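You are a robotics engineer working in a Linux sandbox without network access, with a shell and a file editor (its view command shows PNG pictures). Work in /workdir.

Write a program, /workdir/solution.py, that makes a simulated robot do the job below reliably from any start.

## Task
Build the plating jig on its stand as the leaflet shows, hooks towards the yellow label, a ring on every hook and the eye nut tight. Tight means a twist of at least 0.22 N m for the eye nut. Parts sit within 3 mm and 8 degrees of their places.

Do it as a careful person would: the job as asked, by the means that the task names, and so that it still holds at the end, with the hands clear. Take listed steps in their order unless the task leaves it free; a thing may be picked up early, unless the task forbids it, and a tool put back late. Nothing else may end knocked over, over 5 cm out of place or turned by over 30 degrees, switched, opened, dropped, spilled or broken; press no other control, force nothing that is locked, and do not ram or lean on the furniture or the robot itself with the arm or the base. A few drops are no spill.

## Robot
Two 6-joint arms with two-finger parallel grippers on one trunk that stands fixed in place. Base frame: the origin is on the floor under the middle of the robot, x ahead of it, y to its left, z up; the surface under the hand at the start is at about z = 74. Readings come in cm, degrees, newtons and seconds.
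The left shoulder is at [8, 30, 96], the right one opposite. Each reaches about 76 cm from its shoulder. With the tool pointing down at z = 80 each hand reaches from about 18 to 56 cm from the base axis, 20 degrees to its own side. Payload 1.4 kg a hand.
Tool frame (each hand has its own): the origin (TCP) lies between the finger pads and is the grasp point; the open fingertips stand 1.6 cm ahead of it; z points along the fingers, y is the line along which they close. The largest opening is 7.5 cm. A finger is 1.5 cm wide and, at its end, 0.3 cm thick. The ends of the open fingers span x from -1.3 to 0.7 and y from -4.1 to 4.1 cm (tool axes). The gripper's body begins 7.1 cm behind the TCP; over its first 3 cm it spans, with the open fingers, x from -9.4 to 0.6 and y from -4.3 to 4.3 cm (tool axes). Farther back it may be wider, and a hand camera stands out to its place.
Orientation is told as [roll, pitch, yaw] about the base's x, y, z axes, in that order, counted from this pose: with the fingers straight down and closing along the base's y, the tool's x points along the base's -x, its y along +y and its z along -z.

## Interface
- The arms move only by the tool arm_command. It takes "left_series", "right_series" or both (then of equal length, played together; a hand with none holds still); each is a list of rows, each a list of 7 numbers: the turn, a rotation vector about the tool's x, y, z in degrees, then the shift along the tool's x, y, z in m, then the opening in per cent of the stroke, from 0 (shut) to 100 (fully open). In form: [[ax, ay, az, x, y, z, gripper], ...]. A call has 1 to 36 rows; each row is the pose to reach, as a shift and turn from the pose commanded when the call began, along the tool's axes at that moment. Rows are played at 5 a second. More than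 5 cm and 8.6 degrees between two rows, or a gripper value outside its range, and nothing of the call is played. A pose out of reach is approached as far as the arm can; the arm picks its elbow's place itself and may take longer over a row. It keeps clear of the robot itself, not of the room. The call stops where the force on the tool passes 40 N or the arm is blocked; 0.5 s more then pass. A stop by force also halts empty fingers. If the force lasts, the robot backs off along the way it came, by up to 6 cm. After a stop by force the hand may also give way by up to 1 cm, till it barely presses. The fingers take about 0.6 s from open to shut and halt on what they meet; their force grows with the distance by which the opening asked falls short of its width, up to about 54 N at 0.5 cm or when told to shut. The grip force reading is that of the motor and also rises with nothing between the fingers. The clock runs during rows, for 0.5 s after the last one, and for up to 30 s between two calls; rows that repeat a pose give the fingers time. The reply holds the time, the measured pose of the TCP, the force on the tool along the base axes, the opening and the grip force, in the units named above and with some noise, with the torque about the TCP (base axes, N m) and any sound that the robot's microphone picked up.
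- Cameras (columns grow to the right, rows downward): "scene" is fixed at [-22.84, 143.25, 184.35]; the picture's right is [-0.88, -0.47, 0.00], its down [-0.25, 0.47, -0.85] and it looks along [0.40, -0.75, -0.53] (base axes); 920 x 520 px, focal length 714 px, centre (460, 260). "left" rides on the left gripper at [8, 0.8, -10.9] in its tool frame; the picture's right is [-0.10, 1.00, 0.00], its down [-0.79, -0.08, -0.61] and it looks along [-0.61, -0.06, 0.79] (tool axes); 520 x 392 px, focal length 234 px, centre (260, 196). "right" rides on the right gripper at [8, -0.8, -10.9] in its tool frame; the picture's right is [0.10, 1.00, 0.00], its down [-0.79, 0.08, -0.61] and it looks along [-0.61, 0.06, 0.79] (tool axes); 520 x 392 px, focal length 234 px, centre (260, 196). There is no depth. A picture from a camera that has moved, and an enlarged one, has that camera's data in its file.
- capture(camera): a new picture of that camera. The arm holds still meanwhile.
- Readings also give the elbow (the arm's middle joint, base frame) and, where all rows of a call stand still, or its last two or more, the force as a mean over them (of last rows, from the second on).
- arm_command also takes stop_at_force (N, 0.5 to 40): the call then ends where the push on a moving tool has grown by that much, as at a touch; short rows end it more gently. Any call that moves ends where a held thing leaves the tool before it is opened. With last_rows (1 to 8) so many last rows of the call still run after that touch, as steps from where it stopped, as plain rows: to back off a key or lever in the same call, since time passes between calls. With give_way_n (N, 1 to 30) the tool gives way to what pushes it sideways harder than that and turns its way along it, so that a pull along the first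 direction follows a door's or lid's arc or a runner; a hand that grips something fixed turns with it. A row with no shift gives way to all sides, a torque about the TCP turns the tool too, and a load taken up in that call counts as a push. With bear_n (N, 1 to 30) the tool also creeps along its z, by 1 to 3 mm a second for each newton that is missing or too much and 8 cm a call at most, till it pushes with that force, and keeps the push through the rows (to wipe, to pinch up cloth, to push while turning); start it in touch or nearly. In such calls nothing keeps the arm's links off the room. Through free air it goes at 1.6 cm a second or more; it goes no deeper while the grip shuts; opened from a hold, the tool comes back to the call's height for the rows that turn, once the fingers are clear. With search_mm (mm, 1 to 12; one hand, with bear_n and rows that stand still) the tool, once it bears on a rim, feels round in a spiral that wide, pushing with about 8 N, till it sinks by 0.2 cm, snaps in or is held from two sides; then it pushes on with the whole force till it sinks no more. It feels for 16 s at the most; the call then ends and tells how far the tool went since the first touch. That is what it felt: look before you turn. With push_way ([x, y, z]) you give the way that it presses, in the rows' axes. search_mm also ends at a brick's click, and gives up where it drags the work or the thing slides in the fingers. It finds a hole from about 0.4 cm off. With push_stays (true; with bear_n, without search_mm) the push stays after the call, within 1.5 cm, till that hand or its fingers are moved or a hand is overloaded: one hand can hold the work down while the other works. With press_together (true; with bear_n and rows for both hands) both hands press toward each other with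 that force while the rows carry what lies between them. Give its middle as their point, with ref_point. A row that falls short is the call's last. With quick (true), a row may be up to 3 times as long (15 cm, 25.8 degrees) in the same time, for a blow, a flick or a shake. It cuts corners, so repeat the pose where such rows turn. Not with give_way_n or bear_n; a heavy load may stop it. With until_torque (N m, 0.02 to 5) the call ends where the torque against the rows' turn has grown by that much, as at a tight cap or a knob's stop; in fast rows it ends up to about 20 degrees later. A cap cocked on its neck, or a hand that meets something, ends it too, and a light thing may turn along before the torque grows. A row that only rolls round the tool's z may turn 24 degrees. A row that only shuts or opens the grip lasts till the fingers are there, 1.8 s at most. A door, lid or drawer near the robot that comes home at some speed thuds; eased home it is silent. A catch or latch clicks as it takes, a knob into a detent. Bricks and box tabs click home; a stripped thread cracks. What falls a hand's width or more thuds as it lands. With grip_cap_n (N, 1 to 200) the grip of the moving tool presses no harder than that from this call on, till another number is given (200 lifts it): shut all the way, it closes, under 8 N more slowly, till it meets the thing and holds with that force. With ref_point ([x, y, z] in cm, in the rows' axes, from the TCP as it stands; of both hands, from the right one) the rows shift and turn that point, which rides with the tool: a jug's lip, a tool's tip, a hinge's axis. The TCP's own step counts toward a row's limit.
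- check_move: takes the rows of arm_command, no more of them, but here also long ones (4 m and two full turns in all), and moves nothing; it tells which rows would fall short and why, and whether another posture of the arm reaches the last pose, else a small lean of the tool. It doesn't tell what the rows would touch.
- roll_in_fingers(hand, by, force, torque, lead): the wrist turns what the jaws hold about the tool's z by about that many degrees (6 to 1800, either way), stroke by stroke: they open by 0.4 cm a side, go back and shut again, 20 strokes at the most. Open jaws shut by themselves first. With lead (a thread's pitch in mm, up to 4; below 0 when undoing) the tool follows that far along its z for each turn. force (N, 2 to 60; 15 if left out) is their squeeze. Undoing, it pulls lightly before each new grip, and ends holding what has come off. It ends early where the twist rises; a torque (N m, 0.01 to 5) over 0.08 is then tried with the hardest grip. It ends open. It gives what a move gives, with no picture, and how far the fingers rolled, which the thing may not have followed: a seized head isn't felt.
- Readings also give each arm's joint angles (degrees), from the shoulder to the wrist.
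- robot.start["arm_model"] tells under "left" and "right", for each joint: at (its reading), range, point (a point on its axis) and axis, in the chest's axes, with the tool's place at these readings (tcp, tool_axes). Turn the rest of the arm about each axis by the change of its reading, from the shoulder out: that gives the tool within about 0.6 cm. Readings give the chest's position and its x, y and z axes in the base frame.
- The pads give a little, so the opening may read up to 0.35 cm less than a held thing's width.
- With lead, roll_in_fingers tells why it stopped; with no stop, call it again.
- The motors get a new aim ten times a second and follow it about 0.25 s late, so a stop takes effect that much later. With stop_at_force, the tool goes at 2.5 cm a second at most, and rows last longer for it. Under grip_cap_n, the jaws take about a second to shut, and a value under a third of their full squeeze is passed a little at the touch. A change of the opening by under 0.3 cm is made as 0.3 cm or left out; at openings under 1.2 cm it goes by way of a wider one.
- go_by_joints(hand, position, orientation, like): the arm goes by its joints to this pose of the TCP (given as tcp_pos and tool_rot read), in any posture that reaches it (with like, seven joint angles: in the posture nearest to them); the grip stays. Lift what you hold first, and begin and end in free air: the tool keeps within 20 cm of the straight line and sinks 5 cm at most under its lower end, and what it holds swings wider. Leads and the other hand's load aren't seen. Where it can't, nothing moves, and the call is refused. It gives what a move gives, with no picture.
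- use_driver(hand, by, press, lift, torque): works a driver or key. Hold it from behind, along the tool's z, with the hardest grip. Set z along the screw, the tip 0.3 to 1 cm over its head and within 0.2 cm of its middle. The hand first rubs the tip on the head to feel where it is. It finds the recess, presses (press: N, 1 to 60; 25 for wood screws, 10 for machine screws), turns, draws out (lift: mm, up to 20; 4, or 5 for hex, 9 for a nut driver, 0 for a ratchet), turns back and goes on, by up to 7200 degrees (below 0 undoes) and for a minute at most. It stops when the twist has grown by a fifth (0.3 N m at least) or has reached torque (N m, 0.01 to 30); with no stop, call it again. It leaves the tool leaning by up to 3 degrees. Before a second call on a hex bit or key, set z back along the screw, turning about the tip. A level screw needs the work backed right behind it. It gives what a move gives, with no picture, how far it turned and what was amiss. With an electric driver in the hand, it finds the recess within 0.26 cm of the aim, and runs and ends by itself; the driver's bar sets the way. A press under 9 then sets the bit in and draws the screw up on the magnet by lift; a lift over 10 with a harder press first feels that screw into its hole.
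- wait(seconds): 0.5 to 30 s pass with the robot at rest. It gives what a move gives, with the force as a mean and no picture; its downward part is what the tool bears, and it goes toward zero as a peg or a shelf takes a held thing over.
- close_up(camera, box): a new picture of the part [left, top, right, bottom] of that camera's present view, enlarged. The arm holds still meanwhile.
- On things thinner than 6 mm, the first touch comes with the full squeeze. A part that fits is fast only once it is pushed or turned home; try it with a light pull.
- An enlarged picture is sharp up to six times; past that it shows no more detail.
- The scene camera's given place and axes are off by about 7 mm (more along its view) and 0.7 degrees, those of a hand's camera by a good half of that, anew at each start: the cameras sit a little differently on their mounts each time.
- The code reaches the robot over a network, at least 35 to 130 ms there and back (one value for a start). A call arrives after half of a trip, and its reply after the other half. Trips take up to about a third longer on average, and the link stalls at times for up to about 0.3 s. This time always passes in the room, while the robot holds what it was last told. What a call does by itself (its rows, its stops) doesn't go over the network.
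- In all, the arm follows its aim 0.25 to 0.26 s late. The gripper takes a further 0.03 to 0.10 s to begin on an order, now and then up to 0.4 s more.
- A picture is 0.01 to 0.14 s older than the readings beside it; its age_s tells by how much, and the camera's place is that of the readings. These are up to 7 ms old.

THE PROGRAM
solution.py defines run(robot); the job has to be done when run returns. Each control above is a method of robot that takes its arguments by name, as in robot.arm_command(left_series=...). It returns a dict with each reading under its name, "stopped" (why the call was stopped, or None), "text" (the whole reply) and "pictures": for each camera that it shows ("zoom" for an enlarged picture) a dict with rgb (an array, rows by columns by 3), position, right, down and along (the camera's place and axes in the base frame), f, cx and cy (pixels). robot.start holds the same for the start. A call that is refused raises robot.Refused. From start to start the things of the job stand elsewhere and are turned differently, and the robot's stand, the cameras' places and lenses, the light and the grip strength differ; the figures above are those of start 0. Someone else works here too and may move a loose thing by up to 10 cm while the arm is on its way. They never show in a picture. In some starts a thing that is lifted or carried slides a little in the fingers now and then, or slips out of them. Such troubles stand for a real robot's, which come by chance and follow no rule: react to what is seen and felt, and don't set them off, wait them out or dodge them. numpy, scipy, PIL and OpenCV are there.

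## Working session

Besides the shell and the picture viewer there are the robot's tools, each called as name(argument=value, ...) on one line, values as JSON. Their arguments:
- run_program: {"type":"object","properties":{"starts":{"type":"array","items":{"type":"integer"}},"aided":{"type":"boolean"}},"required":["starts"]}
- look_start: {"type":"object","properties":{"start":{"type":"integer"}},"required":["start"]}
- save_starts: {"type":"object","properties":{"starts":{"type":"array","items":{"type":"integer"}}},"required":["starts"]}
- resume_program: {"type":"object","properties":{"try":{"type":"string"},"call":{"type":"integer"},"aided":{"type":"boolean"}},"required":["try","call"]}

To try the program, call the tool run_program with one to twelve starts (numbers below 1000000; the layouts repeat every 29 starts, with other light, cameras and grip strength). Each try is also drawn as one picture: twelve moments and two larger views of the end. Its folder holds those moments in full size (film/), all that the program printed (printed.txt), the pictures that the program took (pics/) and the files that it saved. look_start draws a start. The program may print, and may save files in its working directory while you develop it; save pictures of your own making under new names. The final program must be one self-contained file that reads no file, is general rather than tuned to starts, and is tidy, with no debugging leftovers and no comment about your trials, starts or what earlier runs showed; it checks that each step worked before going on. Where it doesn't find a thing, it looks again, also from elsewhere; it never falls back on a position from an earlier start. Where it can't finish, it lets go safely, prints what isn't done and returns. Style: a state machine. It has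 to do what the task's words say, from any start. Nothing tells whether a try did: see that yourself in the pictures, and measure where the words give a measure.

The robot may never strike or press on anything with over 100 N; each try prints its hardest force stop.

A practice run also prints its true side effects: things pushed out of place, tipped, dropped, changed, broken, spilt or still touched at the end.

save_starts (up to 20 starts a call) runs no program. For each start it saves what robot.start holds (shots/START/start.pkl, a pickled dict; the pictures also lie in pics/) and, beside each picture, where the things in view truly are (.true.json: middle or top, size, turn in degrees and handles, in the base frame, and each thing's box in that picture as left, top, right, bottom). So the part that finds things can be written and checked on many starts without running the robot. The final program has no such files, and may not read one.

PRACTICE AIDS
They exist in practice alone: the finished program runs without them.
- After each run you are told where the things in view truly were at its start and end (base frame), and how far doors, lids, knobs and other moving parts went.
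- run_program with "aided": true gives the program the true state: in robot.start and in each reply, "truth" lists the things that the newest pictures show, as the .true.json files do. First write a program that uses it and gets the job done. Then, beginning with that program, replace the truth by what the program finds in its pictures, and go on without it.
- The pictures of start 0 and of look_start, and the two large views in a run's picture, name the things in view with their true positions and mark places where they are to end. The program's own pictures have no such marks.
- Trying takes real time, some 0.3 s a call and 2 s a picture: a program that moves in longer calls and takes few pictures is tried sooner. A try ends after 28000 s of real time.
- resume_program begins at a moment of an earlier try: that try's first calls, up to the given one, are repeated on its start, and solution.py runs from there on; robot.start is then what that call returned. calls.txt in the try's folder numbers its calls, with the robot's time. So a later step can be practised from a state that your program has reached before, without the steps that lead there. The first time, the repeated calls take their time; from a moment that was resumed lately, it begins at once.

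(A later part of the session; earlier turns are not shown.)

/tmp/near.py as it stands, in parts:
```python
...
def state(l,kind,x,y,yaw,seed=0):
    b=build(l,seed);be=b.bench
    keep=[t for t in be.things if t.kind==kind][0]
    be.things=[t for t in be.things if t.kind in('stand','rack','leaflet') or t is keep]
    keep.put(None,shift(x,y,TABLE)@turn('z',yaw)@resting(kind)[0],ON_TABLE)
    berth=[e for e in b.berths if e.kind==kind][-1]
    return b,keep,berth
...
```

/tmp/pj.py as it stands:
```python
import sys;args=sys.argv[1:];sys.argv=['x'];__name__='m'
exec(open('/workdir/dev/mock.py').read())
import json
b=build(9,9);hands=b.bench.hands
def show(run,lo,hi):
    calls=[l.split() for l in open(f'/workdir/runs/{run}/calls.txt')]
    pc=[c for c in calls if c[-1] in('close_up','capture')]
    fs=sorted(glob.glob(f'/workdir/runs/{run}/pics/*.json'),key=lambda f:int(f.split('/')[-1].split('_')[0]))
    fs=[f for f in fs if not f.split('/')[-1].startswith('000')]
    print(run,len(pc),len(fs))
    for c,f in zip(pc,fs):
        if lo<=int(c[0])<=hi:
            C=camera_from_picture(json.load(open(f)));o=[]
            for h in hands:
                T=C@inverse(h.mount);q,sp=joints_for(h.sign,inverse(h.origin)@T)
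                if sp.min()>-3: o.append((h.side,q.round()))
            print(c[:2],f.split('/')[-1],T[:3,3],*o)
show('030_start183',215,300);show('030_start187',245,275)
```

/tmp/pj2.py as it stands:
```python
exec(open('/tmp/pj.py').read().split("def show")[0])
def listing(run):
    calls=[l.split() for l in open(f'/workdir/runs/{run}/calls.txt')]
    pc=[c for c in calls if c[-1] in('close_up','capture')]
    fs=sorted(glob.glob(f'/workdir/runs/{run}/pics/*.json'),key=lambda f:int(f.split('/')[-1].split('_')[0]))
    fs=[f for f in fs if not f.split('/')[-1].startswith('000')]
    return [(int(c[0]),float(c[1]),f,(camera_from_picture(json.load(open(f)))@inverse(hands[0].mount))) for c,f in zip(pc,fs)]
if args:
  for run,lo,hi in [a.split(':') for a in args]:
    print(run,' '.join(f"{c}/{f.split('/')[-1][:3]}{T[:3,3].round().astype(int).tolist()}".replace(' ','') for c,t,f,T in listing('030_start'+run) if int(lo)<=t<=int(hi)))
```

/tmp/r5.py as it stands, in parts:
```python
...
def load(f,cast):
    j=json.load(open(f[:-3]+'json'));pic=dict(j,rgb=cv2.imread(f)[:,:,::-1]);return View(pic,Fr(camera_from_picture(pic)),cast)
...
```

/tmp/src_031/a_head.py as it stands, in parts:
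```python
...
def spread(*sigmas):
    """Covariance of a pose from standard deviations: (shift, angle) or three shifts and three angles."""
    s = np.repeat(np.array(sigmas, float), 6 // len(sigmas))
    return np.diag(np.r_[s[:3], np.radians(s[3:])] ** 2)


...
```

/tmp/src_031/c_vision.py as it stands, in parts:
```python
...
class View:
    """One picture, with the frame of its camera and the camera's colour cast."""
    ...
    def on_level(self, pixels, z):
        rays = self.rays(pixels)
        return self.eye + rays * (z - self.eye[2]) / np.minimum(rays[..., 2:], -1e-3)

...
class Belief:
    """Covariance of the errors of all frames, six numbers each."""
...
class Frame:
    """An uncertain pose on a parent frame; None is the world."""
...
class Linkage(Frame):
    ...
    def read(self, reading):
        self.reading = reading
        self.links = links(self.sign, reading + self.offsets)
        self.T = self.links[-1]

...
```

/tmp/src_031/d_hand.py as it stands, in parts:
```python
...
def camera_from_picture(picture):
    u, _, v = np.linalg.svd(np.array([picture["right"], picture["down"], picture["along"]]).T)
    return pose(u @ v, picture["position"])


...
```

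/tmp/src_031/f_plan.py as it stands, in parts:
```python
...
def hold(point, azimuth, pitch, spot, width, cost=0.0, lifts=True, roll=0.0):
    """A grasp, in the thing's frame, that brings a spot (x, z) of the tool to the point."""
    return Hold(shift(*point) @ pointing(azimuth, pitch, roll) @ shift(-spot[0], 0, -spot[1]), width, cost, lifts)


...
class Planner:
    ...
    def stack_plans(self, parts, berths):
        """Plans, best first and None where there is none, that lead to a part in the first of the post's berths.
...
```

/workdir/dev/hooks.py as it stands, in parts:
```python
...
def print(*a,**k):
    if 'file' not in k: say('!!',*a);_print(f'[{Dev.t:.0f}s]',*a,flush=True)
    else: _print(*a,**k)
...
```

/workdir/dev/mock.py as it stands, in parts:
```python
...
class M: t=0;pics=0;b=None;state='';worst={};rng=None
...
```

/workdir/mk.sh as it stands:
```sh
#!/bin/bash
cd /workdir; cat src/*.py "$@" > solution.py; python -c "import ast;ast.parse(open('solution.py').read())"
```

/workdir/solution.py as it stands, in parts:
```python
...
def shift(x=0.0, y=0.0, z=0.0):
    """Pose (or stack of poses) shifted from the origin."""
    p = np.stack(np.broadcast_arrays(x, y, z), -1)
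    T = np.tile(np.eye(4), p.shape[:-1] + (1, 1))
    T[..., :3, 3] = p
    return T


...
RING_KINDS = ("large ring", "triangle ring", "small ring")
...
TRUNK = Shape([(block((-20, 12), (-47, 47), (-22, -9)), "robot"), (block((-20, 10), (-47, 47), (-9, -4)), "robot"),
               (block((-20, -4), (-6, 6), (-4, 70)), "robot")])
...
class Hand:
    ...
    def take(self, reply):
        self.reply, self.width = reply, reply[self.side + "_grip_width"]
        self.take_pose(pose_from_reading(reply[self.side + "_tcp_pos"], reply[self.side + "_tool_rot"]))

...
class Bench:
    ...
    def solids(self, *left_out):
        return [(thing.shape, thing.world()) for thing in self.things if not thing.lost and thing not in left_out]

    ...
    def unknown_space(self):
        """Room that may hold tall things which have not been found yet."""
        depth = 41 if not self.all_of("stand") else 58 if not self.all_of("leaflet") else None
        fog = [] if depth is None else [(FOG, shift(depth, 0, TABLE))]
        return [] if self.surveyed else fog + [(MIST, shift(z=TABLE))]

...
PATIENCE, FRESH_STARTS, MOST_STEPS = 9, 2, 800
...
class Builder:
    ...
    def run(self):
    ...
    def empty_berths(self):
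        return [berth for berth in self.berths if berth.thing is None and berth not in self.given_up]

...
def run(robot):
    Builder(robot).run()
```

run_program(starts=[217,218,190,191,192,193,194,195,196,197])

```text
start 217: the program ran to its end; ended at 1145 s after 611 calls; force stops 0; side effects: none; picture: runs/031_start217/film.png
truly, at the start (base frame, cm): spacer tube middle [36.0, 31.5, 77.0], turned 58.0 degrees; hook bar middle [24.9, 27.5, 74.8], turned -109.0 degrees; large ring middle [31.4, -3.7, 77.4], turned -90.0 degrees; large ring middle [35.2, -3.7, 77.4], turned -90.0 degrees; large ring middle [39.4, -3.7, 77.4], turned -90.0 degrees; large ring middle [44.0, -3.7, 77.4], turned -90.0 degrees; spacer tube middle [43.7, 4.7, 77.0], turned -9.0 degrees; hook bar middle [37.4, 49.6, 74.8], turned -89.0 degrees; triangle ring middle [31.2, -11.5, 77.1], turned -90.0 degrees; triangle ring middle [35.4, -11.5, 77.1], turned -90.0 degrees; triangle ring middle [39.6, -11.5, 77.1], turned -90.0 degrees; triangle ring middle [43.8, -11.5, 77.1], turned -90.0 degrees; spacer tube middle [55.1, 17.5, 77.0], turned -171.0 degrees; hook bar middle [49.6, 42.5, 74.8], turned 111.0 degrees; small ring middle [31.0, -19.3, 76.7], turned -90.0 degrees; small ring middle [35.2, -19.3, 76.7], turned -90.0 degrees
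truly, at the end (base frame, cm): spacer tube middle [44.5, 18.5, 86.2], turned -88.0 degrees; hook bar middle [43.4, 18.4, 90.0], turned -90.0 degrees; large ring middle [41.9, 6.6, 80.2], turned -91.0 degrees; large ring middle [42.0, 30.5, 80.2], turned 90.0 degrees; large ring middle [41.8, 14.5, 80.1], turned -90.0 degrees; large ring middle [42.2, 22.6, 80.2], turned -91.0 degrees; spacer tube middle [44.5, 18.4, 78.6], turned 50.0 degrees; hook bar middle [43.3, 18.6, 82.4], turned -91.0 degrees; triangle ring middle [42.1, 6.1, 87.5], turned 89.0 degrees; triangle ring middle [42.2, 22.5, 88.1], turned -86.0 degrees; triangle ring middle [42.1, 30.9, 87.5], turned -91.0 degrees; triangle ring middle [41.9, 14.4, 88.1], turned -95.0 degrees; spacer tube middle [44.5, 18.4, 93.8], turned -98.0 degrees; hook bar middle [43.4, 18.4, 97.6], turned -83.0 degrees; small ring middle [41.6, 22.2, 96.0], turned 93.0 degrees; small ring middle [40.7, 30.2, 96.0], turned -85.0 degrees
grasp: the small ring is not as it was seen
Not done: 1 x small ring, 1 x nut

start 218: the program ran to its end; ended at 1471 s after 745 calls; force stops 0; side effects: none; picture: runs/031_start218/film.png
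truly, at the start (base frame, cm): spacer tube middle [35.3, 34.0, 77.0], turned -108.0 degrees; hook bar middle [25.4, 46.2, 74.8], turned 87.0 degrees; large ring middle [36.4, 1.3, 77.4], turned -90.0 degrees; large ring middle [40.2, 1.3, 77.4], turned -90.0 degrees; large ring middle [44.4, 1.3, 77.4], turned -90.0 degrees; large ring middle [49.0, 1.3, 77.4], turned -90.0 degrees; spacer tube middle [23.1, 25.3, 77.0], turned -18.0 degrees; hook bar middle [45.9, 57.3, 74.8], turned -79.0 degrees; triangle ring middle [36.2, -6.5, 77.1], turned -90.0 degrees; triangle ring middle [40.4, -6.5, 77.1], turned -90.0 degrees; triangle ring middle [44.6, -6.5, 77.1], turned -90.0 degrees; triangle ring middle [48.8, -6.5, 77.1], turned -90.0 degrees; spacer tube middle [41.5, 35.7, 77.0], turned 107.0 degrees; hook bar middle [60.5, 44.7, 74.8], turned 110.0 degrees; small ring middle [36.0, -14.3, 76.7], turned -90.0 degrees; small ring middle [40.2, -14.3, 76.7], turned -90.0 degrees
truly, at the end (base frame, cm): spacer tube middle [49.5, 23.5, 78.6], turned -176.0 degrees; hook bar middle [48.4, 23.5, 90.0], turned -90.0 degrees; large ring middle [46.4, 11.7, 80.1], turned -91.0 degrees; large ring middle [47.3, 27.6, 80.1], turned 88.0 degrees; large ring middle [46.7, 19.6, 80.2], turned -91.0 degrees; spacer tube middle [49.4, 23.5, 93.8], turned 172.0 degrees; hook bar middle [48.4, 23.6, 82.4], turned -92.0 degrees; triangle ring middle [47.2, 35.5, 88.1], turned -90.0 degrees; triangle ring middle [47.0, 27.5, 88.1], turned -89.0 degrees; triangle ring middle [46.9, 19.5, 88.1], turned 89.0 degrees; triangle ring middle [46.8, 11.1, 87.5], turned -94.0 degrees; spacer tube middle [49.5, 23.4, 86.2], turned 53.0 degrees; hook bar middle [48.4, 23.5, 97.6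], turned -91.0 degrees; small ring middle [47.2, 27.6, 96.0], turned 86.0 degrees; small ring middle [47.4, 35.6, 96.0], turned -91.0 degrees; small ring middle [46.5, 11.6, 96.0], turned -97.0 degrees
grasp: the bar is not as it was seen
The jig is built.

start 190: the program ran to its end; ended at 1532 s after 768 calls; force stops 0; side effects: none; picture: runs/031_start190/film.png
truly, at the start (base frame, cm): spacer tube middle [37.8, 5.9, 77.0], turned -139.0 degrees; hook bar middle [41.4, 33.8, 74.8], turned 104.0 degrees; large ring middle [46.4, -18.7, 77.4], turned -90.0 degrees; large ring middle [54.4, -18.7, 77.4], turned -90.0 degrees; large ring middle [59.0, -18.7, 77.4], turned -90.0 degrees; spacer tube middle [51.2, 7.3, 77.0], turned 135.0 degrees; hook bar middle [51.6, 29.2, 74.8], turned -90.0 degrees; triangle ring middle [46.2, -26.5, 77.1], turned -90.0 degrees; triangle ring middle [50.4, -26.5, 77.1], turned -90.0 degrees; triangle ring middle [54.6, -26.5, 77.1], turned -90.0 degrees; triangle ring middle [58.8, -26.5, 77.1], turned -90.0 degrees; spacer tube middle [38.5, 13.2, 77.0], turned 39.0 degrees; hook bar middle [71.2, 20.8, 74.8], turned -19.0 degrees; small ring middle [46.0, -34.3, 76.7], turned -90.0 degrees; small ring middle [50.2, -34.3, 76.7], turned -90.0 degrees; small ring middle [54.4, -34.3, 76.7], turned -90.0 degrees
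truly, at the end (base frame, cm): spacer tube middle [59.5, 3.5, 86.2], turned -62.0 degrees; hook bar middle [58.4, 3.5, 90.0], turned -90.0 degrees; large ring middle [57.4, 15.6, 80.2], turned -91.0 degrees; large ring middle [56.8, 7.5, 80.1], turned -90.0 degrees; large ring middle [56.8, -8.4, 80.1], turned -92.0 degrees; large ring middle [57.2, -0.4, 80.2], turned -91.0 degrees; spacer tube middle [59.5, 3.5, 93.8], turned 173.0 degrees; hook bar middle [58.4, 3.6, 82.4], turned -91.0 degrees; triangle ring middle [56.9, -8.9, 87.5], turned 97.0 degrees; triangle ring middle [56.7, 15.2, 87.5], turned 95.0 degrees; triangle ring middle [56.7, -0.5, 88.1], turned -90.0 degrees; triangle ring middle [57.0, 7.8, 87.5], turned 85.0 degrees; spacer tube middle [59.5, 3.6, 78.6], turned 96.0 degrees; hook bar middle [58.4, 3.5, 97.6], turned -92.0 degrees; small ring middle [56.9, -0.4, 95.9], turned -93.0 degrees; small ring middle [57.1, 7.6, 95.9], turned 98.0 degrees
thread: the washer does not go down the post
thread: the washer does not go down the post
The jig is built.

start 191: the program ran to its end; ended at 1391 s after 746 calls; force stops 0; side effects: none; picture: runs/031_start191/film.png
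truly, at the start (base frame, cm): spacer tube middle [62.0, 25.3, 77.0], turned 76.0 degrees; hook bar middle [30.6, 41.2, 74.8], turned -83.0 degrees; large ring middle [36.4, -8.7, 77.4], turned -90.0 degrees; large ring middle [40.2, -8.7, 77.4], turned -90.0 degrees; large ring middle [44.4, -8.7, 77.4], turned -90.0 degrees; large ring middle [49.0, -8.7, 77.4], turned -90.0 degrees; spacer tube middle [31.9, 7.7, 77.0], turned -12.0 degrees; hook bar middle [43.3, 41.1, 74.8], turned 104.0 degrees; triangle ring middle [36.2, -16.5, 77.1], turned -90.0 degrees; triangle ring middle [40.4, -16.5, 77.1], turned -90.0 degrees; triangle ring middle [44.6, -16.5, 77.1], turned -90.0 degrees; triangle ring middle [48.8, -16.5, 77.1], turned -90.0 degrees; spacer tube middle [33.7, 17.5, 77.0], turned -59.0 degrees; hook bar middle [60.4, 45.3, 74.8], turned 95.0 degrees; small ring middle [36.0, -24.3, 76.7], turned -90.0 degrees; small ring middle [40.2, -24.3, 76.7], turned -90.0 degrees
truly, at the end (base frame, cm): spacer tube middle [49.5, 13.5, 78.6], turned 94.0 degrees; hook bar middle [48.4, 13.6, 90.0], turned -93.0 degrees; large ring middle [47.1, 17.5, 80.1], turned -92.0 degrees; large ring middle [47.4, 25.6, 80.2], turned 86.0 degrees; large ring middle [46.4, 1.6, 80.1], turned -93.0 degrees; large ring middle [46.7, 9.6, 80.2], turned -93.0 degrees; spacer tube middle [49.5, 13.4, 86.2], turned 74.0 degrees; hook bar middle [48.3, 13.5, 82.4], turned -92.0 degrees; triangle ring middle [47.3, 17.7, 88.1], turned -88.0 degrees; triangle ring middle [47.9, 25.6, 88.1], turned -95.0 degrees; triangle ring middle [46.7, 9.7, 88.1], turned -93.0 degrees; triangle ring middle [46.3, 1.3, 87.5], turned -98.0 degrees; spacer tube middle [49.5, 13.5, 93.8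], turned -11.0 degrees; hook bar middle [48.4, 13.6, 97.6], turned -92.0 degrees; small ring middle [47.5, 25.6, 95.9], turned -89.0 degrees; small ring middle [47.1, 17.6, 96.0], turned -91.0 degrees
grasp: the small ring is not as it was seen
The jig is built.

start 192: the program ran to its end; ended at 1429 s after 736 calls; force stops 0; side effects: none; picture: runs/031_start192/film.png
truly, at the start (base frame, cm): spacer tube middle [45.5, -2.9, 77.0], turned 4.0 degrees; hook bar middle [36.8, 32.4, 74.8], turned -90.0 degrees; large ring middle [41.4, -13.7, 77.4], turned -90.0 degrees; large ring middle [45.2, -13.7, 77.4], turned -90.0 degrees; large ring middle [49.4, -13.7, 77.4], turned -90.0 degrees; large ring middle [54.0, -13.7, 77.4], turned -90.0 degrees; spacer tube middle [30.8, 37.8, 77.0], turned 22.0 degrees; hook bar middle [51.7, 41.9, 74.8], turned 94.0 degrees; triangle ring middle [41.2, -21.5, 77.1], turned -90.0 degrees; triangle ring middle [45.4, -21.5, 77.1], turned -90.0 degrees; triangle ring middle [49.6, -21.5, 77.1], turned -90.0 degrees; triangle ring middle [53.8, -21.5, 77.1], turned -90.0 degrees; spacer tube middle [37.9, 1.3, 77.0], turned 119.0 degrees; hook bar middle [67.1, 31.9, 74.8], turned 60.0 degrees; small ring middle [41.0, -29.3, 76.7], turned -90.0 degrees; small ring middle [45.2, -29.3, 76.7], turned -90.0 degrees
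truly, at the end (base frame, cm): spacer tube middle [54.4, 8.5, 86.2], turned -8.0 degrees; hook bar middle [53.3, 8.6, 82.4], turned -93.0 degrees; large ring middle [52.6, 20.7, 80.1], turned 88.0 degrees; spacer tube middle [54.4, 8.5, 93.8], turned -71.0 degrees; hook bar middle [53.4, 8.5, 90.0], turned -92.0 degrees; triangle ring middle [52.1, 12.6, 88.0], turned -90.0 degrees; triangle ring middle [51.5, -3.8, 87.5], turned 88.0 degrees; triangle ring middle [52.1, 20.2, 87.5], turned 83.0 degrees; triangle ring middle [52.0, 4.5, 88.1], turned -93.0 degrees; hook bar middle [53.4, 8.6, 97.6], turned -97.0 degrees; small ring middle [53.5, 20.7, 95.9], turned 95.0 degrees; small ring middle [50.7, -3.1, 96.0], turned 79.0 degrees; small ring middle [51.6, 4.8, 96.0], turned -94.0 degrees; eye nut middle [54.5, 8.5, 101.5], turned 142.0 degrees
grasp: the small ring is not as it was seen
The jig is built.

start 193: the program ran to its end; ended at 1380 s after 717 calls; force stops 0; side effects: none; picture: runs/031_start193/film.png
truly, at the start (base frame, cm): spacer tube middle [33.7, 28.6, 77.0], turned -69.0 degrees; hook bar middle [30.9, 47.0, 74.8], turned -92.0 degrees; large ring middle [36.4, -3.7, 77.4], turned -90.0 degrees; large ring middle [40.2, -3.7, 77.4], turned -90.0 degrees; large ring middle [44.4, -3.7, 77.4], turned -90.0 degrees; large ring middle [49.0, -3.7, 77.4], turned -90.0 degrees; spacer tube middle [36.9, 21.8, 77.0], turned -63.0 degrees; hook bar middle [48.1, 43.5, 74.8], turned 78.0 degrees; triangle ring middle [36.2, -11.5, 77.1], turned -90.0 degrees; triangle ring middle [40.4, -11.5, 77.1], turned -90.0 degrees; triangle ring middle [44.6, -11.5, 77.1], turned -90.0 degrees; triangle ring middle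 [48.8, -11.5, 77.1], turned -90.0 degrees; spacer tube middle [30.2, -8.2, 77.0], turned -65.0 degrees; hook bar middle [72.3, 32.8, 74.8], turned -78.0 degrees; small ring middle [36.0, -19.3, 76.7], turned -90.0 degrees; small ring middle [40.2, -19.3, 76.7], turned -90.0 degrees
truly, at the end (base frame, cm): spacer tube middle [49.5, 18.4, 93.8], turned -138.0 degrees; hook bar middle [48.4, 18.5, 97.6], turned -92.0 degrees; large ring middle [46.8, 6.7, 80.1], turned -92.0 degrees; large ring middle [47.5, 30.5, 80.1], turned 89.0 degrees; large ring middle [46.9, 14.6, 80.2], turned -92.0 degrees; large ring middle [47.1, 22.6, 80.1], turned -92.0 degrees; spacer tube middle [49.5, 18.5, 86.2], turned -94.0 degrees; hook bar middle [48.4, 18.5, 90.0], turned -91.0 degrees; triangle ring middle [46.8, 6.1, 87.5], turned 92.0 degrees; triangle ring middle [47.1, 22.5, 88.1], turned -89.0 degrees; triangle ring middle [47.1, 30.1, 87.5], turned 92.0 degrees; triangle ring middle [47.0, 14.4, 88.1], turned -93.0 degrees; spacer tube middle [49.5, 18.4, 78.6], turned 25.0 degrees; hook bar middle [48.4, 18.6, 82.4], turned -92.0 degrees; small ring middle [47.3, 22.6, 96.0], turned 87.0 degrees; small ring middle [47.7, 30.5, 95.9], turned -82.0 degrees
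hang: the large ring has turned between the fingers
grasp: the small ring is not as it was seen
grasp: the small ring is not as it was seen
going to look: the arm did not get there: the other is in the way
The jig is built.

start 194: the program ran to its end; ended at 1444 s after 774 calls; force stops 0; side effects: none; picture: runs/031_start194/film.png
truly, at the start (base frame, cm): spacer tube middle [40.7, 4.0, 77.0], turned -80.0 degrees; hook bar middle [36.5, 40.0, 74.8], turned -79.0 degrees; large ring middle [46.4, -8.7, 77.4], turned -90.0 degrees; large ring middle [50.2, -8.7, 77.4], turned -90.0 degrees; large ring middle [54.4, -8.7, 77.4], turned -90.0 degrees; large ring middle [59.0, -8.7, 77.4], turned -90.0 degrees; spacer tube middle [46.9, 44.4, 77.0], turned 164.0 degrees; hook bar middle [59.5, 27.2, 74.8], turned 1.0 degrees; triangle ring middle [46.2, -16.5, 77.1], turned -90.0 degrees; triangle ring middle [50.4, -16.5, 77.1], turned -90.0 degrees; triangle ring middle [54.6, -16.5, 77.1], turned -90.0 degrees; triangle ring middle [58.8, -16.5, 77.1], turned -90.0 degrees; spacer tube middle [45.9, 2.2, 77.0], turned -1.0 degrees; hook bar middle [74.9, 47.5, 74.8], turned -65.0 degrees; small ring middle [46.0, -24.3, 76.7], turned -90.0 degrees; small ring middle [50.2, -24.3, 76.7], turned -90.0 degrees
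truly, at the end (base frame, cm): spacer tube middle [59.4, 13.5, 78.6], turned -23.0 degrees; hook bar middle [58.4, 13.5, 97.6], turned -92.0 degrees; large ring middle [56.9, 25.6, 80.1], turned -90.0 degrees; large ring middle [56.7, 17.5, 80.2], turned -91.0 degrees; large ring middle [57.0, 1.5, 80.1], turned -89.0 degrees; large ring middle [57.1, 9.6, 80.1], turned -90.0 degrees; spacer tube middle [59.4, 13.5, 93.8], turned 160.0 degrees; hook bar middle [58.3, 13.5, 82.4], turned -90.0 degrees; triangle ring middle [57.1, 17.1, 87.5], turned 90.0 degrees; triangle ring middle [56.8, 1.2, 87.5], turned 77.0 degrees; triangle ring middle [57.1, 25.2, 87.5], turned 90.0 degrees; triangle ring middle [56.8, 9.8, 87.5], turned 85.0 degrees; spacer tube middle [59.5, 13.5, 86.2], turned 77.0 degrees; hook bar middle [58.4, 13.5, 90.0], turned -91.0 degrees; small ring middle [57.2, 17.6, 95.9], turned -93.0 degrees; small ring middle [56.3, 1.6, 96.0], turned -92.0 degrees
The jig is built.

start 195: the program ran to its end; ended at 1253 s after 643 calls; force stops 0; side effects: none; picture: runs/031_start195/film.png
truly, at the start (base frame, cm): spacer tube middle [65.7, 30.2, 77.0], turned 52.0 degrees; hook bar middle [38.2, 48.2, 74.8], turned -78.0 degrees; large ring middle [41.4, -3.7, 77.4], turned -90.0 degrees; large ring middle [45.2, -3.7, 77.4], turned -90.0 degrees; large ring middle [49.4, -3.7, 77.4], turned -90.0 degrees; large ring middle [54.0, -3.7, 77.4], turned -90.0 degrees; spacer tube middle [30.7, 0.9, 77.0], turned 153.0 degrees; hook bar middle [48.1, 50.6, 74.8], turned -90.0 degrees; triangle ring middle [41.2, -11.5, 77.1], turned -90.0 degrees; triangle ring middle [45.4, -11.5, 77.1], turned -90.0 degrees; triangle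 ring middle [49.6, -11.5, 77.1], turned -90.0 degrees; triangle ring middle [53.8, -11.5, 77.1], turned -90.0 degrees; spacer tube middle [40.8, 17.0, 77.0], turned -92.0 degrees; hook bar middle [56.7, 44.3, 74.8], turned -83.0 degrees; small ring middle [41.0, -19.3, 76.7], turned -90.0 degrees; small ring middle [45.2, -19.3, 76.7], turned -90.0 degrees
truly, at the end (base frame, cm): spacer tube middle [54.6, 18.5, 93.8], turned 106.0 degrees; hook bar middle [53.4, 18.5, 97.6], turned -93.0 degrees; large ring middle [52.1, 30.5, 80.2], turned 90.0 degrees; large ring middle [52.2, 22.5, 80.2], turned -94.0 degrees; large ring middle [51.6, 6.5, 80.2], turned -92.0 degrees; large ring middle [52.0, 14.5, 80.1], turned -92.0 degrees; spacer tube middle [54.5, 18.5, 78.6], turned -118.0 degrees; hook bar middle [53.3, 18.6, 90.0], turned -92.0 degrees; triangle ring middle [52.0, 22.3, 87.5], turned 88.0 degrees; triangle ring middle [51.8, 14.2, 87.5], turned 90.0 degrees; triangle ring middle [52.4, 30.3, 87.5], turned 91.0 degrees; triangle ring middle [51.7, 6.2, 87.5], turned -92.0 degrees; spacer tube middle [54.4, 18.5, 86.2], turned -12.0 degrees; hook bar middle [53.3, 18.5, 82.4], turned -92.0 degrees; small ring middle [52.1, 22.6, 96.0], turned -90.0 degrees; small ring middle [52.5, 30.6, 96.0], turned -94.0 degrees
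grasp: the nut is not as it was seen
The jig is built.

start 196: the program ran to its end; ended at 1472 s after 760 calls; force stops 0; side effects: none; picture: runs/031_start196/film.png
truly, at the start (base frame, cm): spacer tube middle [26.0, 14.9, 77.0], turned -107.0 degrees; hook bar middle [29.3, 58.2, 74.8], turned 92.0 degrees; large ring middle [36.4, 1.3, 77.4], turned -90.0 degrees; large ring middle [40.2, 1.3, 77.4], turned -90.0 degrees; large ring middle [44.4, 1.3, 77.4], turned -90.0 degrees; large ring middle [49.0, 1.3, 77.4], turned -90.0 degrees; spacer tube middle [32.8, 33.8, 77.0], turned -144.0 degrees; hook bar middle [38.1, 51.2, 74.8], turned 94.0 degrees; triangle ring middle [36.2, -6.5, 77.1], turned -90.0 degrees; triangle ring middle [40.4, -6.5, 77.1], turned -90.0 degrees; triangle ring middle [44.6, -6.5, 77.1], turned -90.0 degrees; triangle ring middle [48.8, -6.5, 77.1], turned -90.0 degrees; spacer tube middle [26.6, -9.4, 77.0], turned 71.0 degrees; hook bar middle [54.9, 52.6, 74.8], turned 143.0 degrees; small ring middle [36.0, -14.3, 76.7], turned -90.0 degrees; small ring middle [40.2, -14.3, 76.7], turned -90.0 degrees
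truly, at the end (base frame, cm): spacer tube middle [49.5, 23.5, 86.2], turned -28.0 degrees; hook bar middle [48.4, 23.6, 90.0], turned -94.0 degrees; large ring middle [46.6, 11.5, 80.1], turned -92.0 degrees; large ring middle [47.3, 35.5, 80.1], turned 89.0 degrees; large ring middle [46.7, 19.5, 80.1], turned -91.0 degrees; large ring middle [47.1, 27.5, 80.2], turned -92.0 degrees; spacer tube middle [49.5, 23.5, 93.8], turned -111.0 degrees; hook bar middle [48.4, 23.5, 82.4], turned -92.0 degrees; triangle ring middle [47.3, 28.1, 87.5], turned -95.0 degrees; triangle ring middle [47.8, 35.7, 88.1], turned 86.0 degrees; triangle ring middle [46.7, 19.7, 88.1], turned 87.0 degrees; triangle ring middle [46.2, 11.4, 87.5], turned -92.0 degrees; spacer tube middle [49.5, 23.4, 78.6], turned 168.0 degrees; hook bar middle [48.4, 23.5, 97.6], turned -92.0 degrees; small ring middle [47.3, 27.6, 95.9], turned 89.0 degrees; small ring middle [47.5, 35.6, 95.9], turned -90.0 degrees
reach: the triangle ring does not show before the hand
grasp: the small ring is not as it was seen
The jig is built.

start 197: the program ran to its end; ended at 1534 s after 824 calls; force stops 0; side effects: none; picture: runs/031_start197/film.png
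truly, at the start (base frame, cm): spacer tube middle [38.8, -0.7, 77.0], turned -113.0 degrees; hook bar middle [32.8, 41.2, 74.8], turned -118.0 degrees; large ring middle [41.4, -13.7, 77.4], turned -90.0 degrees; large ring middle [45.2, -13.7, 77.4], turned -90.0 degrees; large ring middle [49.4, -13.7, 77.4], turned -90.0 degrees; large ring middle [54.0, -13.7, 77.4], turned -90.0 degrees; spacer tube middle [36.0, 8.7, 77.0], turned 92.0 degrees; hook bar middle [45.8, 38.4, 74.8], turned -92.0 degrees; triangle ring middle [41.2, -21.5, 77.1], turned -90.0 degrees; triangle ring middle [45.4, -21.5, 77.1], turned -90.0 degrees; triangle ring middle [49.6, -21.5, 77.1], turned -90.0 degrees; triangle ring middle [53.8, -21.5, 77.1], turned -90.0 degrees; spacer tube middle [60.1, 18.6, 77.0], turned 142.0 degrees; hook bar middle [75.6, 31.7, 74.8], turned -18.0 degrees; small ring middle [41.0, -29.3, 76.7], turned -90.0 degrees; small ring middle [45.2, -29.3, 76.7], turned -90.0 degrees
truly, at the end (base frame, cm): spacer tube middle [54.4, 8.5, 86.2], turned -13.0 degrees; hook bar middle [53.4, 8.4, 90.0], turned -86.0 degrees; large ring middle [51.6, -3.4, 80.2], turned -92.0 degrees; large ring middle [52.5, 20.6, 80.2], turned 88.0 degrees; large ring middle [52.2, 12.6, 80.1], turned -92.0 degrees; large ring middle [51.9, 4.6, 80.1], turned -93.0 degrees; spacer tube middle [54.4, 8.5, 93.8], turned 154.0 degrees; hook bar middle [53.4, 8.5, 82.4], turned -93.0 degrees; triangle ring middle [51.8, 12.3, 88.1], turned -84.0 degrees; triangle ring middle [50.9, 20.6, 87.5], turned -84.0 degrees; triangle ring middle [52.2, 4.4, 88.1], turned -81.0 degrees; triangle ring middle [52.7, -4.0, 87.5], turned -82.0 degrees; spacer tube middle [54.5,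 8.5, 78.6], turned -174.0 degrees; hook bar middle [53.4, 8.5, 97.6], turned -92.0 degrees; small ring middle [52.7, 20.5, 96.0], turned 84.0 degrees; small ring middle [52.2, 12.6, 96.0], turned -93.0 degrees
grasp: the large ring is not as it was seen
grasp: the small ring is not as it was seen
grasp: the small ring is not as it was seen
grasp: the small ring is not as it was seen
grasp: the nut is not as it was seen
The jig is built.
```

```bash
cd /workdir; ls runs/031_start217/film; sed -i "s/listing('030_start'+run)/listing(run)/" /tmp/pj2.py; python /tmp/pj2.py 031_start217:740:1200
```

```text
00_0s.png
01_42s.png
02_89s.png
03_132s.png
04_189s.png
05_273s.png
06_347s.png
07_483s.png
08_674s.png
09_834s.png
10_981s.png
11_1145s.png
031_start217 403/451[47,44,79] 405/453[48,43,77] 409/457[48,42,79] 411/459[40,43,79] 415/463[38,41,80] 417/465[36,46,79] 419/467[37,45,77] 423/471[38,44,79] 427/476[43,19,104] 428/477[40,-1,110] 430/479[43,18,103] 431/480[40,-1,110] 436/485[41,18,102] 438/487[39,-19,83] 440/489[40,-19,81] 444/493[40,-19,82] 447/496[30,12,111] 448/497[30,12,111] 449/498[38,4,99] 450/499[38,4,99] 453/503[30,12,111] 454/504[42,4,99] 458/508[30,12,111] 459/509[41,1,99] 461/511[42,-19,83] 463/513[43,-21,83] 465/515[44,-20,81] 469/519[43,-19,82] 474/525[26,25,105] 475/526[26,25,105] 476/527[38,13,100] 477/528[38,13,100] 480/531[26,25,105] 481/532[42,13,100] 485/536[26,25,105] 486/537[41,9,100] 489/540[35,-17,82] 491/542[34,-19,80] 495/546[35,-20,82] 500/552[24,18,106] 501/553[24,18,106] 502/554[39,29,100] 503/555[39,29,100] 509/561[25,13,107] 510/562[42,29,99] 515/567[25,20,104] 516/568[42,28,102] 519/571[31,-17,82] 521/573[30,-19,80] 525/578[31,-20,82] 529/582[28,15,108] 530/583[28,15,108] 531/584[39,25,99] 532/585[39,25,99] 537/590[31,16,107] 538/591[42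,25,98] 542/595[31,16,107] 543/596[42,25,101] 545/598[38,32,103] 546/599[38,32,103] 547/600[38,32,103] 550/604[33,19,106] 552/606[32,10,78] 554/608[31,8,76] 558/612[31,7,78] 560/614[44,19,103] 562/616[44,19,102] 567/621[44,22,103] 570/624[21,-8,97] 571/625[21,-8,97] 572/626[21,-8,97] 573/627[21,-8,97] 575/629[32,-1,95] 576/630[32,-1,95] 578/633[29,17,108] 580/635[31,22,97] 581/636[31,22,97] 582/637[31,22,97] 584/639[29,27,97] 585/640[29,27,97] 586/641[29,27,97] 587/642[29,27,97] 588/643[29,27,97] 590/645[31,30,105] 591/646[31,30,105] 593/648[33,4,105] 596/651[42,10,100] 598/653[42,12,99] 604/659[39,12,100] 606/661[33,14,80] 610/665[32,10,79]
```

View /workdir/runs/031_start217/film.png

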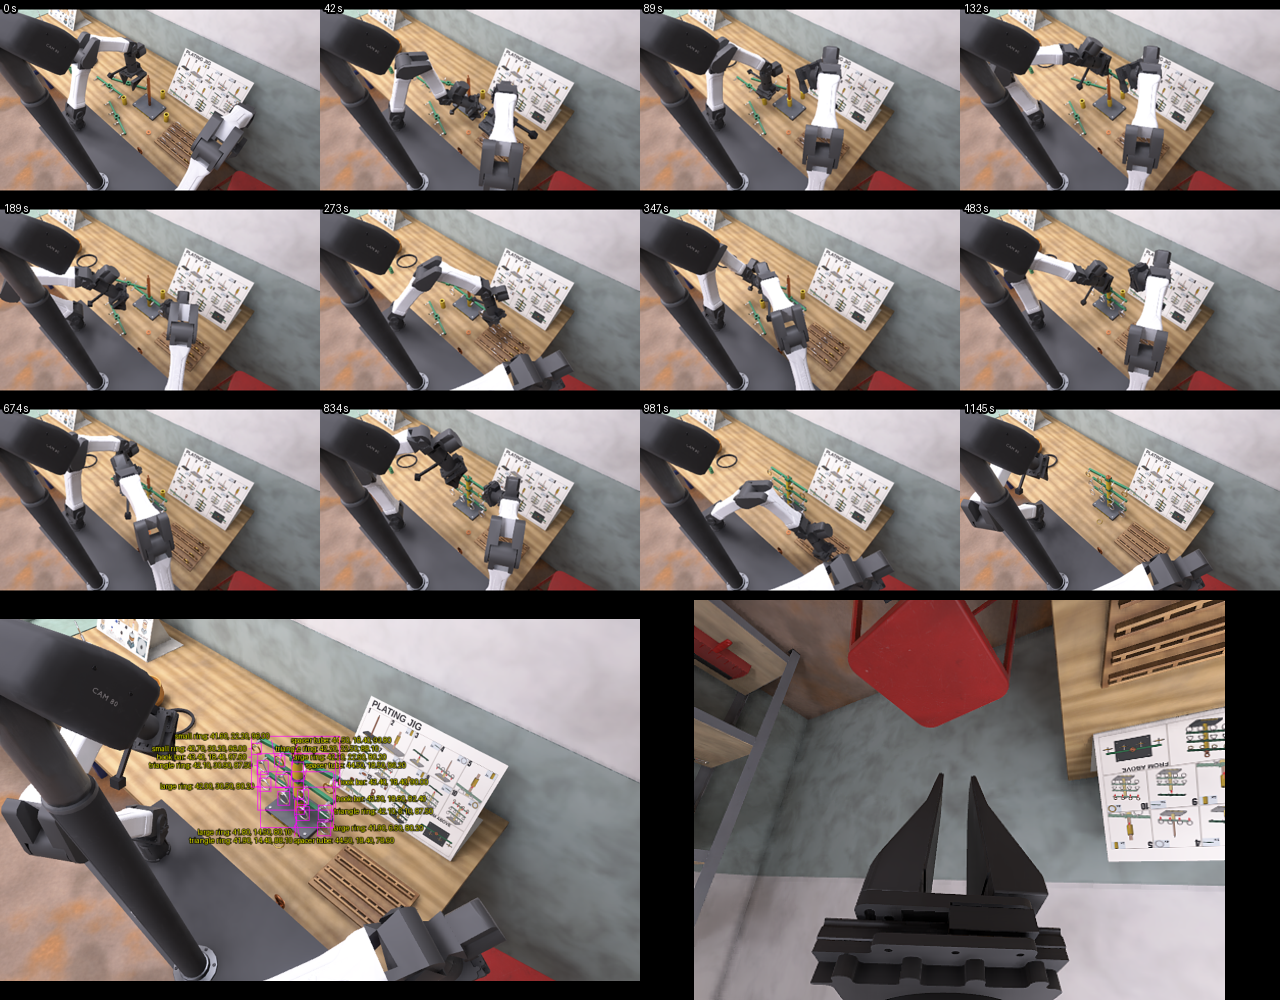

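save_starts(starts=[217])

```text
shots/217: start.pkl, pics/000_scene.true.json, pics/000_right.true.json, pics/000_left.true.json
```

```bash
cd /workdir && python - <<'E'
import json,glob,pickle
for f in glob.glob('/workdir/shots/217/**/*.true.json',recursive=True):
    d=json.load(open(f));d=d if isinstance(d,list) else d.get('things',d)
    print(f,[t for t in d if 'nut' in str(t)])
R=pickle.load(open('/workdir/dev/real.pkl','rb'));print([(k,v) for k,v in R[14] if k in('nut','stand','rack')])
E
ls -d runs/*start14 runs/*start130 runs/*start159 2>/dev/null; for r in runs/*start130 runs/*start159; do echo $r; tail -3 $r/printed.txt; ls $r | grep -c ck; grep -i "nut" $r/log.txt | cut -c1-260 | head -14; done; cat /tmp/ld.py
python - <<'E'
from PIL import Image
import glob
W=Image.new('RGB',(1040,784))
for k,n in enumerate((624,625,626,627)):
    f=glob.glob(f'/workdir/runs/031_start217/pics/{n}_*.png')[0];print(f);W.paste(Image.open(f).convert('RGB').resize((520,392)),(520*(k%2),392*(k//2)))
W.save('/workdir/v/a.png')
E
```

```text
/workdir/shots/217/pics/000_scene.true.json []
/workdir/shots/217/pics/000_right.true.json []
/workdir/shots/217/pics/000_left.true.json []
[('stand', [44.45, 18.66, 73.99, -0.06, 0.11, 1.08]), ('nut', [19.86, 1.1, 74.0, -0.01, 0.01, -2.38]), ('rack', [37.98, -11.47, 74.0, -0.01, -0.01, 0.91])]
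runs/022_start130
runs/027_start159
runs/022_start130
[602s] grasp: the bar is not between the fingers
[616s] grasp: the bar is not between the fingers
[637s] Not done: 2 x bar, 1 x tube, 1 x washer, 1 x nut
24
[13s c11]   p6 l f1168 nut NO q0.62 n121 s1 [-0.09 -0.05 -0.06  0.3   0.46  1.18]
[13s c12]   p7 l f1168 nut ok q0.95 n99 s3 [ 0.13  2.01 -0.03  0.17  0.22  2.35]
[38s c28] nut [19.86  1.1  74.   -0.01  0.01 -2.38] 
[637s c359] !! Not done: 2 x bar, 1 x tube, 1 x washer, 1 x nut
[637s c359] nut [18.89  1.4  74.   -0.01  0.01 -3.2 ] 
runs/027_start159
[690s] hang: the triangle ring does not show before its hook
[1007s] going to look: the arm did not get there: out of its reach
[1545s] The jig is built.
39
[13s c10]   p5 l f1168 nut ok q0.98 n129 s0 [  0.07  -0.04   0.03  -0.1   -0.22 -11.15]
[38s c26] nut [20.29  1.61 74.   -0.01  0.   -2.03] 
[773s c400]   plan left nut [19.61  2.1  74.  ] z [-0.57  0.03 -0.82] cost 1.50 w 3.4 to [26.22 14.37 74.  ]
[788s c405]   p167 l f1117 nut ok q0.82 n94 s4 [-0.4  -0.24 -0.09  0.12  0.43  0.29]
[790s c407]   p168 l f974 nut ok q1.00 n102 s1 [-0.09  0.03  0.12 -0.02 -0.01 -0.31]
[796s c411]   p169 l f889 nut ok q0.99 n101 s1 [ 0.05  0.03  0.12  0.17 -0.21 -0.15]
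[801s c413]   p170 l f887 nut ok q0.74 n101 s0 [ 0.   -0.    0.07 -0.06  0.02 -0.01]
[807s c417]   p171 l f1145 nut ok q0.61 n93 s6 [ 0.25 -0.07 -0.04  0.88  0.12 -0.06]
[1204s c617]   plan left nut [26.38 14.28 74.  ] z [-0.06 -0.74 -0.67] cost 1.50 w 3.4 to [44.23 18.81 99.61]
[1212s c619]   p253 l f751 nut ok q0.72 n222 s3 [ 0.01  0.47 -0.11  0.12  0.14 -0.16]
[1214s c621]   p254 l f664 nut ok q0.70 n228 s1 [-0.02  0.05 -0.1   0.06  0.12 -0.5 ]
[1220s c625]   p255 l f607 nut ok q0.76 n215 s1 [ 0.03 -0.06 -0.08 -0.39 -0.12 -0.12]
[1230s c628]   p256 l f643 nut ok q0.59 n112 s3 [ 0.13 -0.36 -0.07 -2.64 -0.94 -0.47]
[1230s c629]   p257 r f1159 nut ok q0.98 n57 s1 [ 0.29 -0.19  0.08  1.84  0.18 -1.95]
import sys,glob,pickle,os
src=''.join(open(f).read() for f in sorted(glob.glob('/workdir/src/*.py')))
__name__='sol'
exec(compile(src,'sol','exec'))
np.set_printoptions(precision=2,suppress=True,linewidth=200)
class Unp(pickle.Unpickler):
    def find_class(s,mod,name):
        if name=='Spy': return Dummy
        return globals()[name] if name in globals() and not mod.startswith(('numpy','scipy','builtins','collections')) else super().find_class(mod,name)
class Dummy: pass
def ck(run,n):
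    b,_,_=Unp(open(f'/workdir/runs/{run}/ck{n:04d}.pkl','rb')).load()
    for t in b.bench.things: t.shape=SHAPES[t.kind]
    return b
def stream(path):
    f=open(path,'rb')
    while True:
        try: yield pickle.load(f)
        except EOFError: return
def six(T): return step_of(T)*[1,1,1,57.296,57.296,57.296]
/workdir/runs/031_start217/pics/624_right.png
/workdir/runs/031_start217/pics/625_zoom.png
/workdir/runs/031_start217/pics/626_right.png
/workdir/runs/031_start217/pics/627_zoom.png
```

View /workdir/v/a.png

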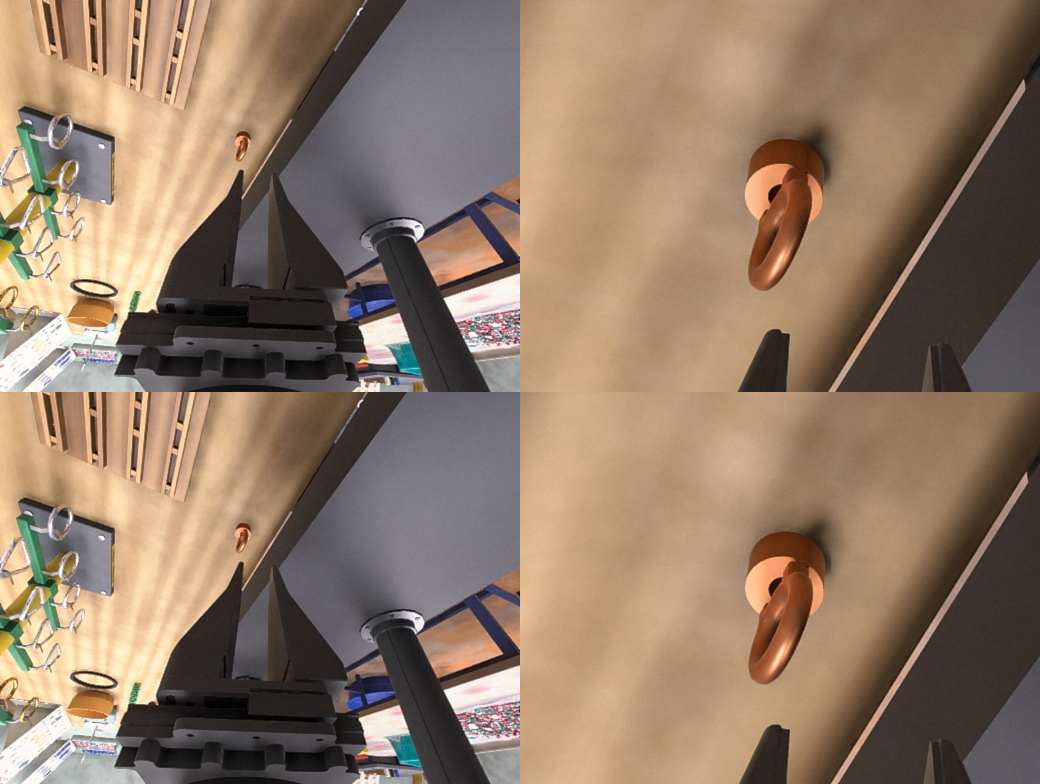

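```bash
cd /workdir && cat > /tmp/tk.py <<'E'
import sys;sys.argv=['x','y']
exec(open('/tmp/near.py').read())
import json
for n,nut,bot,top in(('625_zoom',(264,160),((312,390),(503,84)),((458,390),(518,298))),):
    pic=json.load(open(f'/workdir/runs/031_start217/pics/{n}.json'));pic['rgb']=np.zeros((392,520,3));C=camera_from_picture(pic)
    v=View(pic,Frame(Belief(),None,C,spread(1,1)),np.zeros(3));print('eye',v.eye,'nut',v.on_level(np.array([nut],float),74))
    B=v.on_level(np.array(bot,float),74);print('foot',B)
    for z in (76,78,80,84,87):print(z,v.on_level(np.array(top,float),z))
for x in (19.8,19.3,18.8,18.3,17.8):
    o=[]
    for seed in range(4):
        b,t,berth=state(14,'nut',x,1.3,-2,seed);p=next(filter(None,b.planner.stack_plans([t],[berth])),None)
        o.append(p and (p.hand.side[0],p.hold.cost))
    print(x,o,flush=True)
E
OMP_NUM_THREADS=1 N=1 timeout 40 python /tmp/tk.py; grep -h "robot's body" runs/0*/log.txt | cut -c1-200 | head
```

```text
eye [ 25.2 -17.7 105.8] nut [[19.7  4.  74. ]]
foot [[14.  12.9 74. ]
 [14.3 -1.9 74. ]]
76 [[10.   8.5 76. ]
 [10.4  3.7 76. ]]
78 [[11.   6.7 78. ]
 [11.4  2.3 78. ]]
80 [[12.1  5.  80. ]
 [12.4  0.9 80. ]]
84 [[14.1  1.5 84. ]
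 [14.4 -2.  84. ]]
87 [[15.6 -1.2 87. ]
 [15.9 -4.2 87. ]]
19.8 [('l', 1.5), ('l', 1.5), ('l', 1.5), ('l', 1.5)]
19.3 [None, None, None, None]
18.8 [None, None, None, None]
18.3 [None, None, None, None]
17.8 [None, None, None, None]
[768s c400]   >> right hand out of reach, approached as far as the arm can: row 7 (row 7: the arm would meet the robot's body; short by 2.1 cm and 6.0 degrees)
[782s c408]   >> right hand out of reach, approached as far as the arm can: row 4 (row 4: the arm would meet the robot's body; short by 0.4 cm and 1.0 degrees)
[1094s c555]   >> left hand out of reach, approached as far as the arm can: row 28 (row 28: the arm would meet the robot's body; short by 0.8 cm and 1.0 degrees)
[1096s c557]   >> left hand out of reach, approached as far as the arm can: row 1 (row 1: the arm would meet the robot's body; short by 1.5 cm and 2.0 degrees)
[1098s c560]   >> left hand out of reach, approached as far as the arm can: row 3 (row 3: the arm would meet the robot's body; short by 1.2 cm and 1.0 degrees)
[1101s c563]   >> left hand out of reach, approached as far as the arm can: row 1 (row 1: the arm would meet the robot's body; short by 1.2 cm and 1.0 degrees)
[1102s c564]   >> left hand out of reach, approached as far as the arm can: row 1 (row 1: the arm would meet the robot's body; short by 2.5 cm and 1.0 degrees)
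[938s c525]   >> left hand out of reach, approached as far as the arm can: row 9 (row 9: the arm would meet the robot's body; short by 0.6 cm and 1.0 degrees)
[428s c256]   >> left hand out of reach, approached as far as the arm can: row 9 (row 9: the arm would meet the robot's body; short by 0.8 cm and 1.0 degrees)
[429s c258]   >> left hand out of reach, approached as far as the arm can: row 1 (row 1: the arm would meet the robot's body; short by 1.2 cm and 2.0 degrees)
```

```bash
cd /workdir && python - <<'E'
import sys
sys.path.insert(0,'/workdir/dev'); from ed import sub
sub('e_bench','''    While later steps are weighed, foreseen holds the room that the finished jig will take.
''','''    While later steps are weighed, foreseen holds the room that the finished jig will take.
    The trunk's shape has a wide margin, of which leeway gives up some centimetres for a part that lies right before it.
''')
sub('e_bench','''        self.surveyed, self.foreseen = False, []
''','''        self.surveyed, self.foreseen, self.leeway = False, [], 0.0
''')
sub('e_bench','''        still = self.solids(hand.load, *left_out) + [(TRUNK, self.chest)] + self.unknown_space() + self.foreseen
''','''        trunk = TRUNK, shift(-self.leeway) @ self.chest
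        still = self.solids(hand.load, *left_out) + [trunk] + self.unknown_space() + self.foreseen
''')
sub('g_job','''        """No plan was found; postures that have failed get another chance."""
        self.troubles += 1 if self.planner.failures else PATIENCE // 3
        self.planner.failures = []
''','''        """No plan was found; postures that have failed get another chance, as do those nearer to the trunk."""
        self.troubles += 1 if self.planner.failures else PATIENCE // 3
        self.planner.failures, self.bench.leeway = [], min(self.bench.leeway + 1, 2)
''')
sub('g_job','''        if thing.kind != "nut":
            berth.thing, self.inspected''','''        self.bench.leeway = 0.0
        if thing.kind != "nut":
            berth.thing, self.inspected''')
sub('g_job','''berths[:1] if berths[0].kind in RING_KINDS else self.berths
''','''berths[:1] if berths[0].kind in RING_KINDS else self.empty_berths()
''')
E
./mk.sh; awk 'length>120{print FILENAME": "FNR}' src/*.py; diff /tmp/sol_031.py solution.py | grep -c '^[<>]'
cat > /tmp/tk2.py <<'E'
import sys;sys.argv=['x','y']
exec(open('/tmp/near.py').read())
for x,seed in ((19.3,0),(18.8,1),(18.2,2),(17.7,3)):
    b,t,berth=state(14,'nut',x,1.3,-2,seed);M.seq=[];M.worst={}
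    b.berths=[berth];b.run();print(x,' '.join(M.seq),M.worst,flush=True)
E
OMP_NUM_THREADS=1 N=1 timeout 30 python /tmp/tk2.py; cp -r src /tmp/src_032; cp solution.py /tmp/sol_032.py
python - <<'E'
import glob
from PIL import Image, ImageDraw
S=(218,190,191,192,193,194,195,196,197);w,h=160,121
W=Image.new('RGB',(12*w,len(S)*h))
for r,s in enumerate(S):
    fs=sorted(glob.glob(f'/workdir/runs/031_start{s}/pics/*.png'),key=lambda f:int(f.split('/')[-1].split('_')[0]))[-12:]
    for c,f in enumerate(fs):
        im=Image.open(f).convert('RGB').resize((w,h)).rotate(180);ImageDraw.Draw(im).text((3,3),f'{s}',fill=(255,255,0));W.paste(im,(w*c,h*r))
W.save('/workdir/v/a.png')
E
```

```text
13
Traceback (most recent call last):
  File "/tmp/tk2.py", line 5, in <module>
    b.berths=[berth];b.run();print(x,' '.join(M.seq),M.worst,flush=True)
                     ~~~~~^^
  File "/tmp/mock_src17392.py", line 2189, in run
    state = state()
  File "<string>", line 76, in g
AttributeError: type object 'M' has no attribute 'cpu'
```

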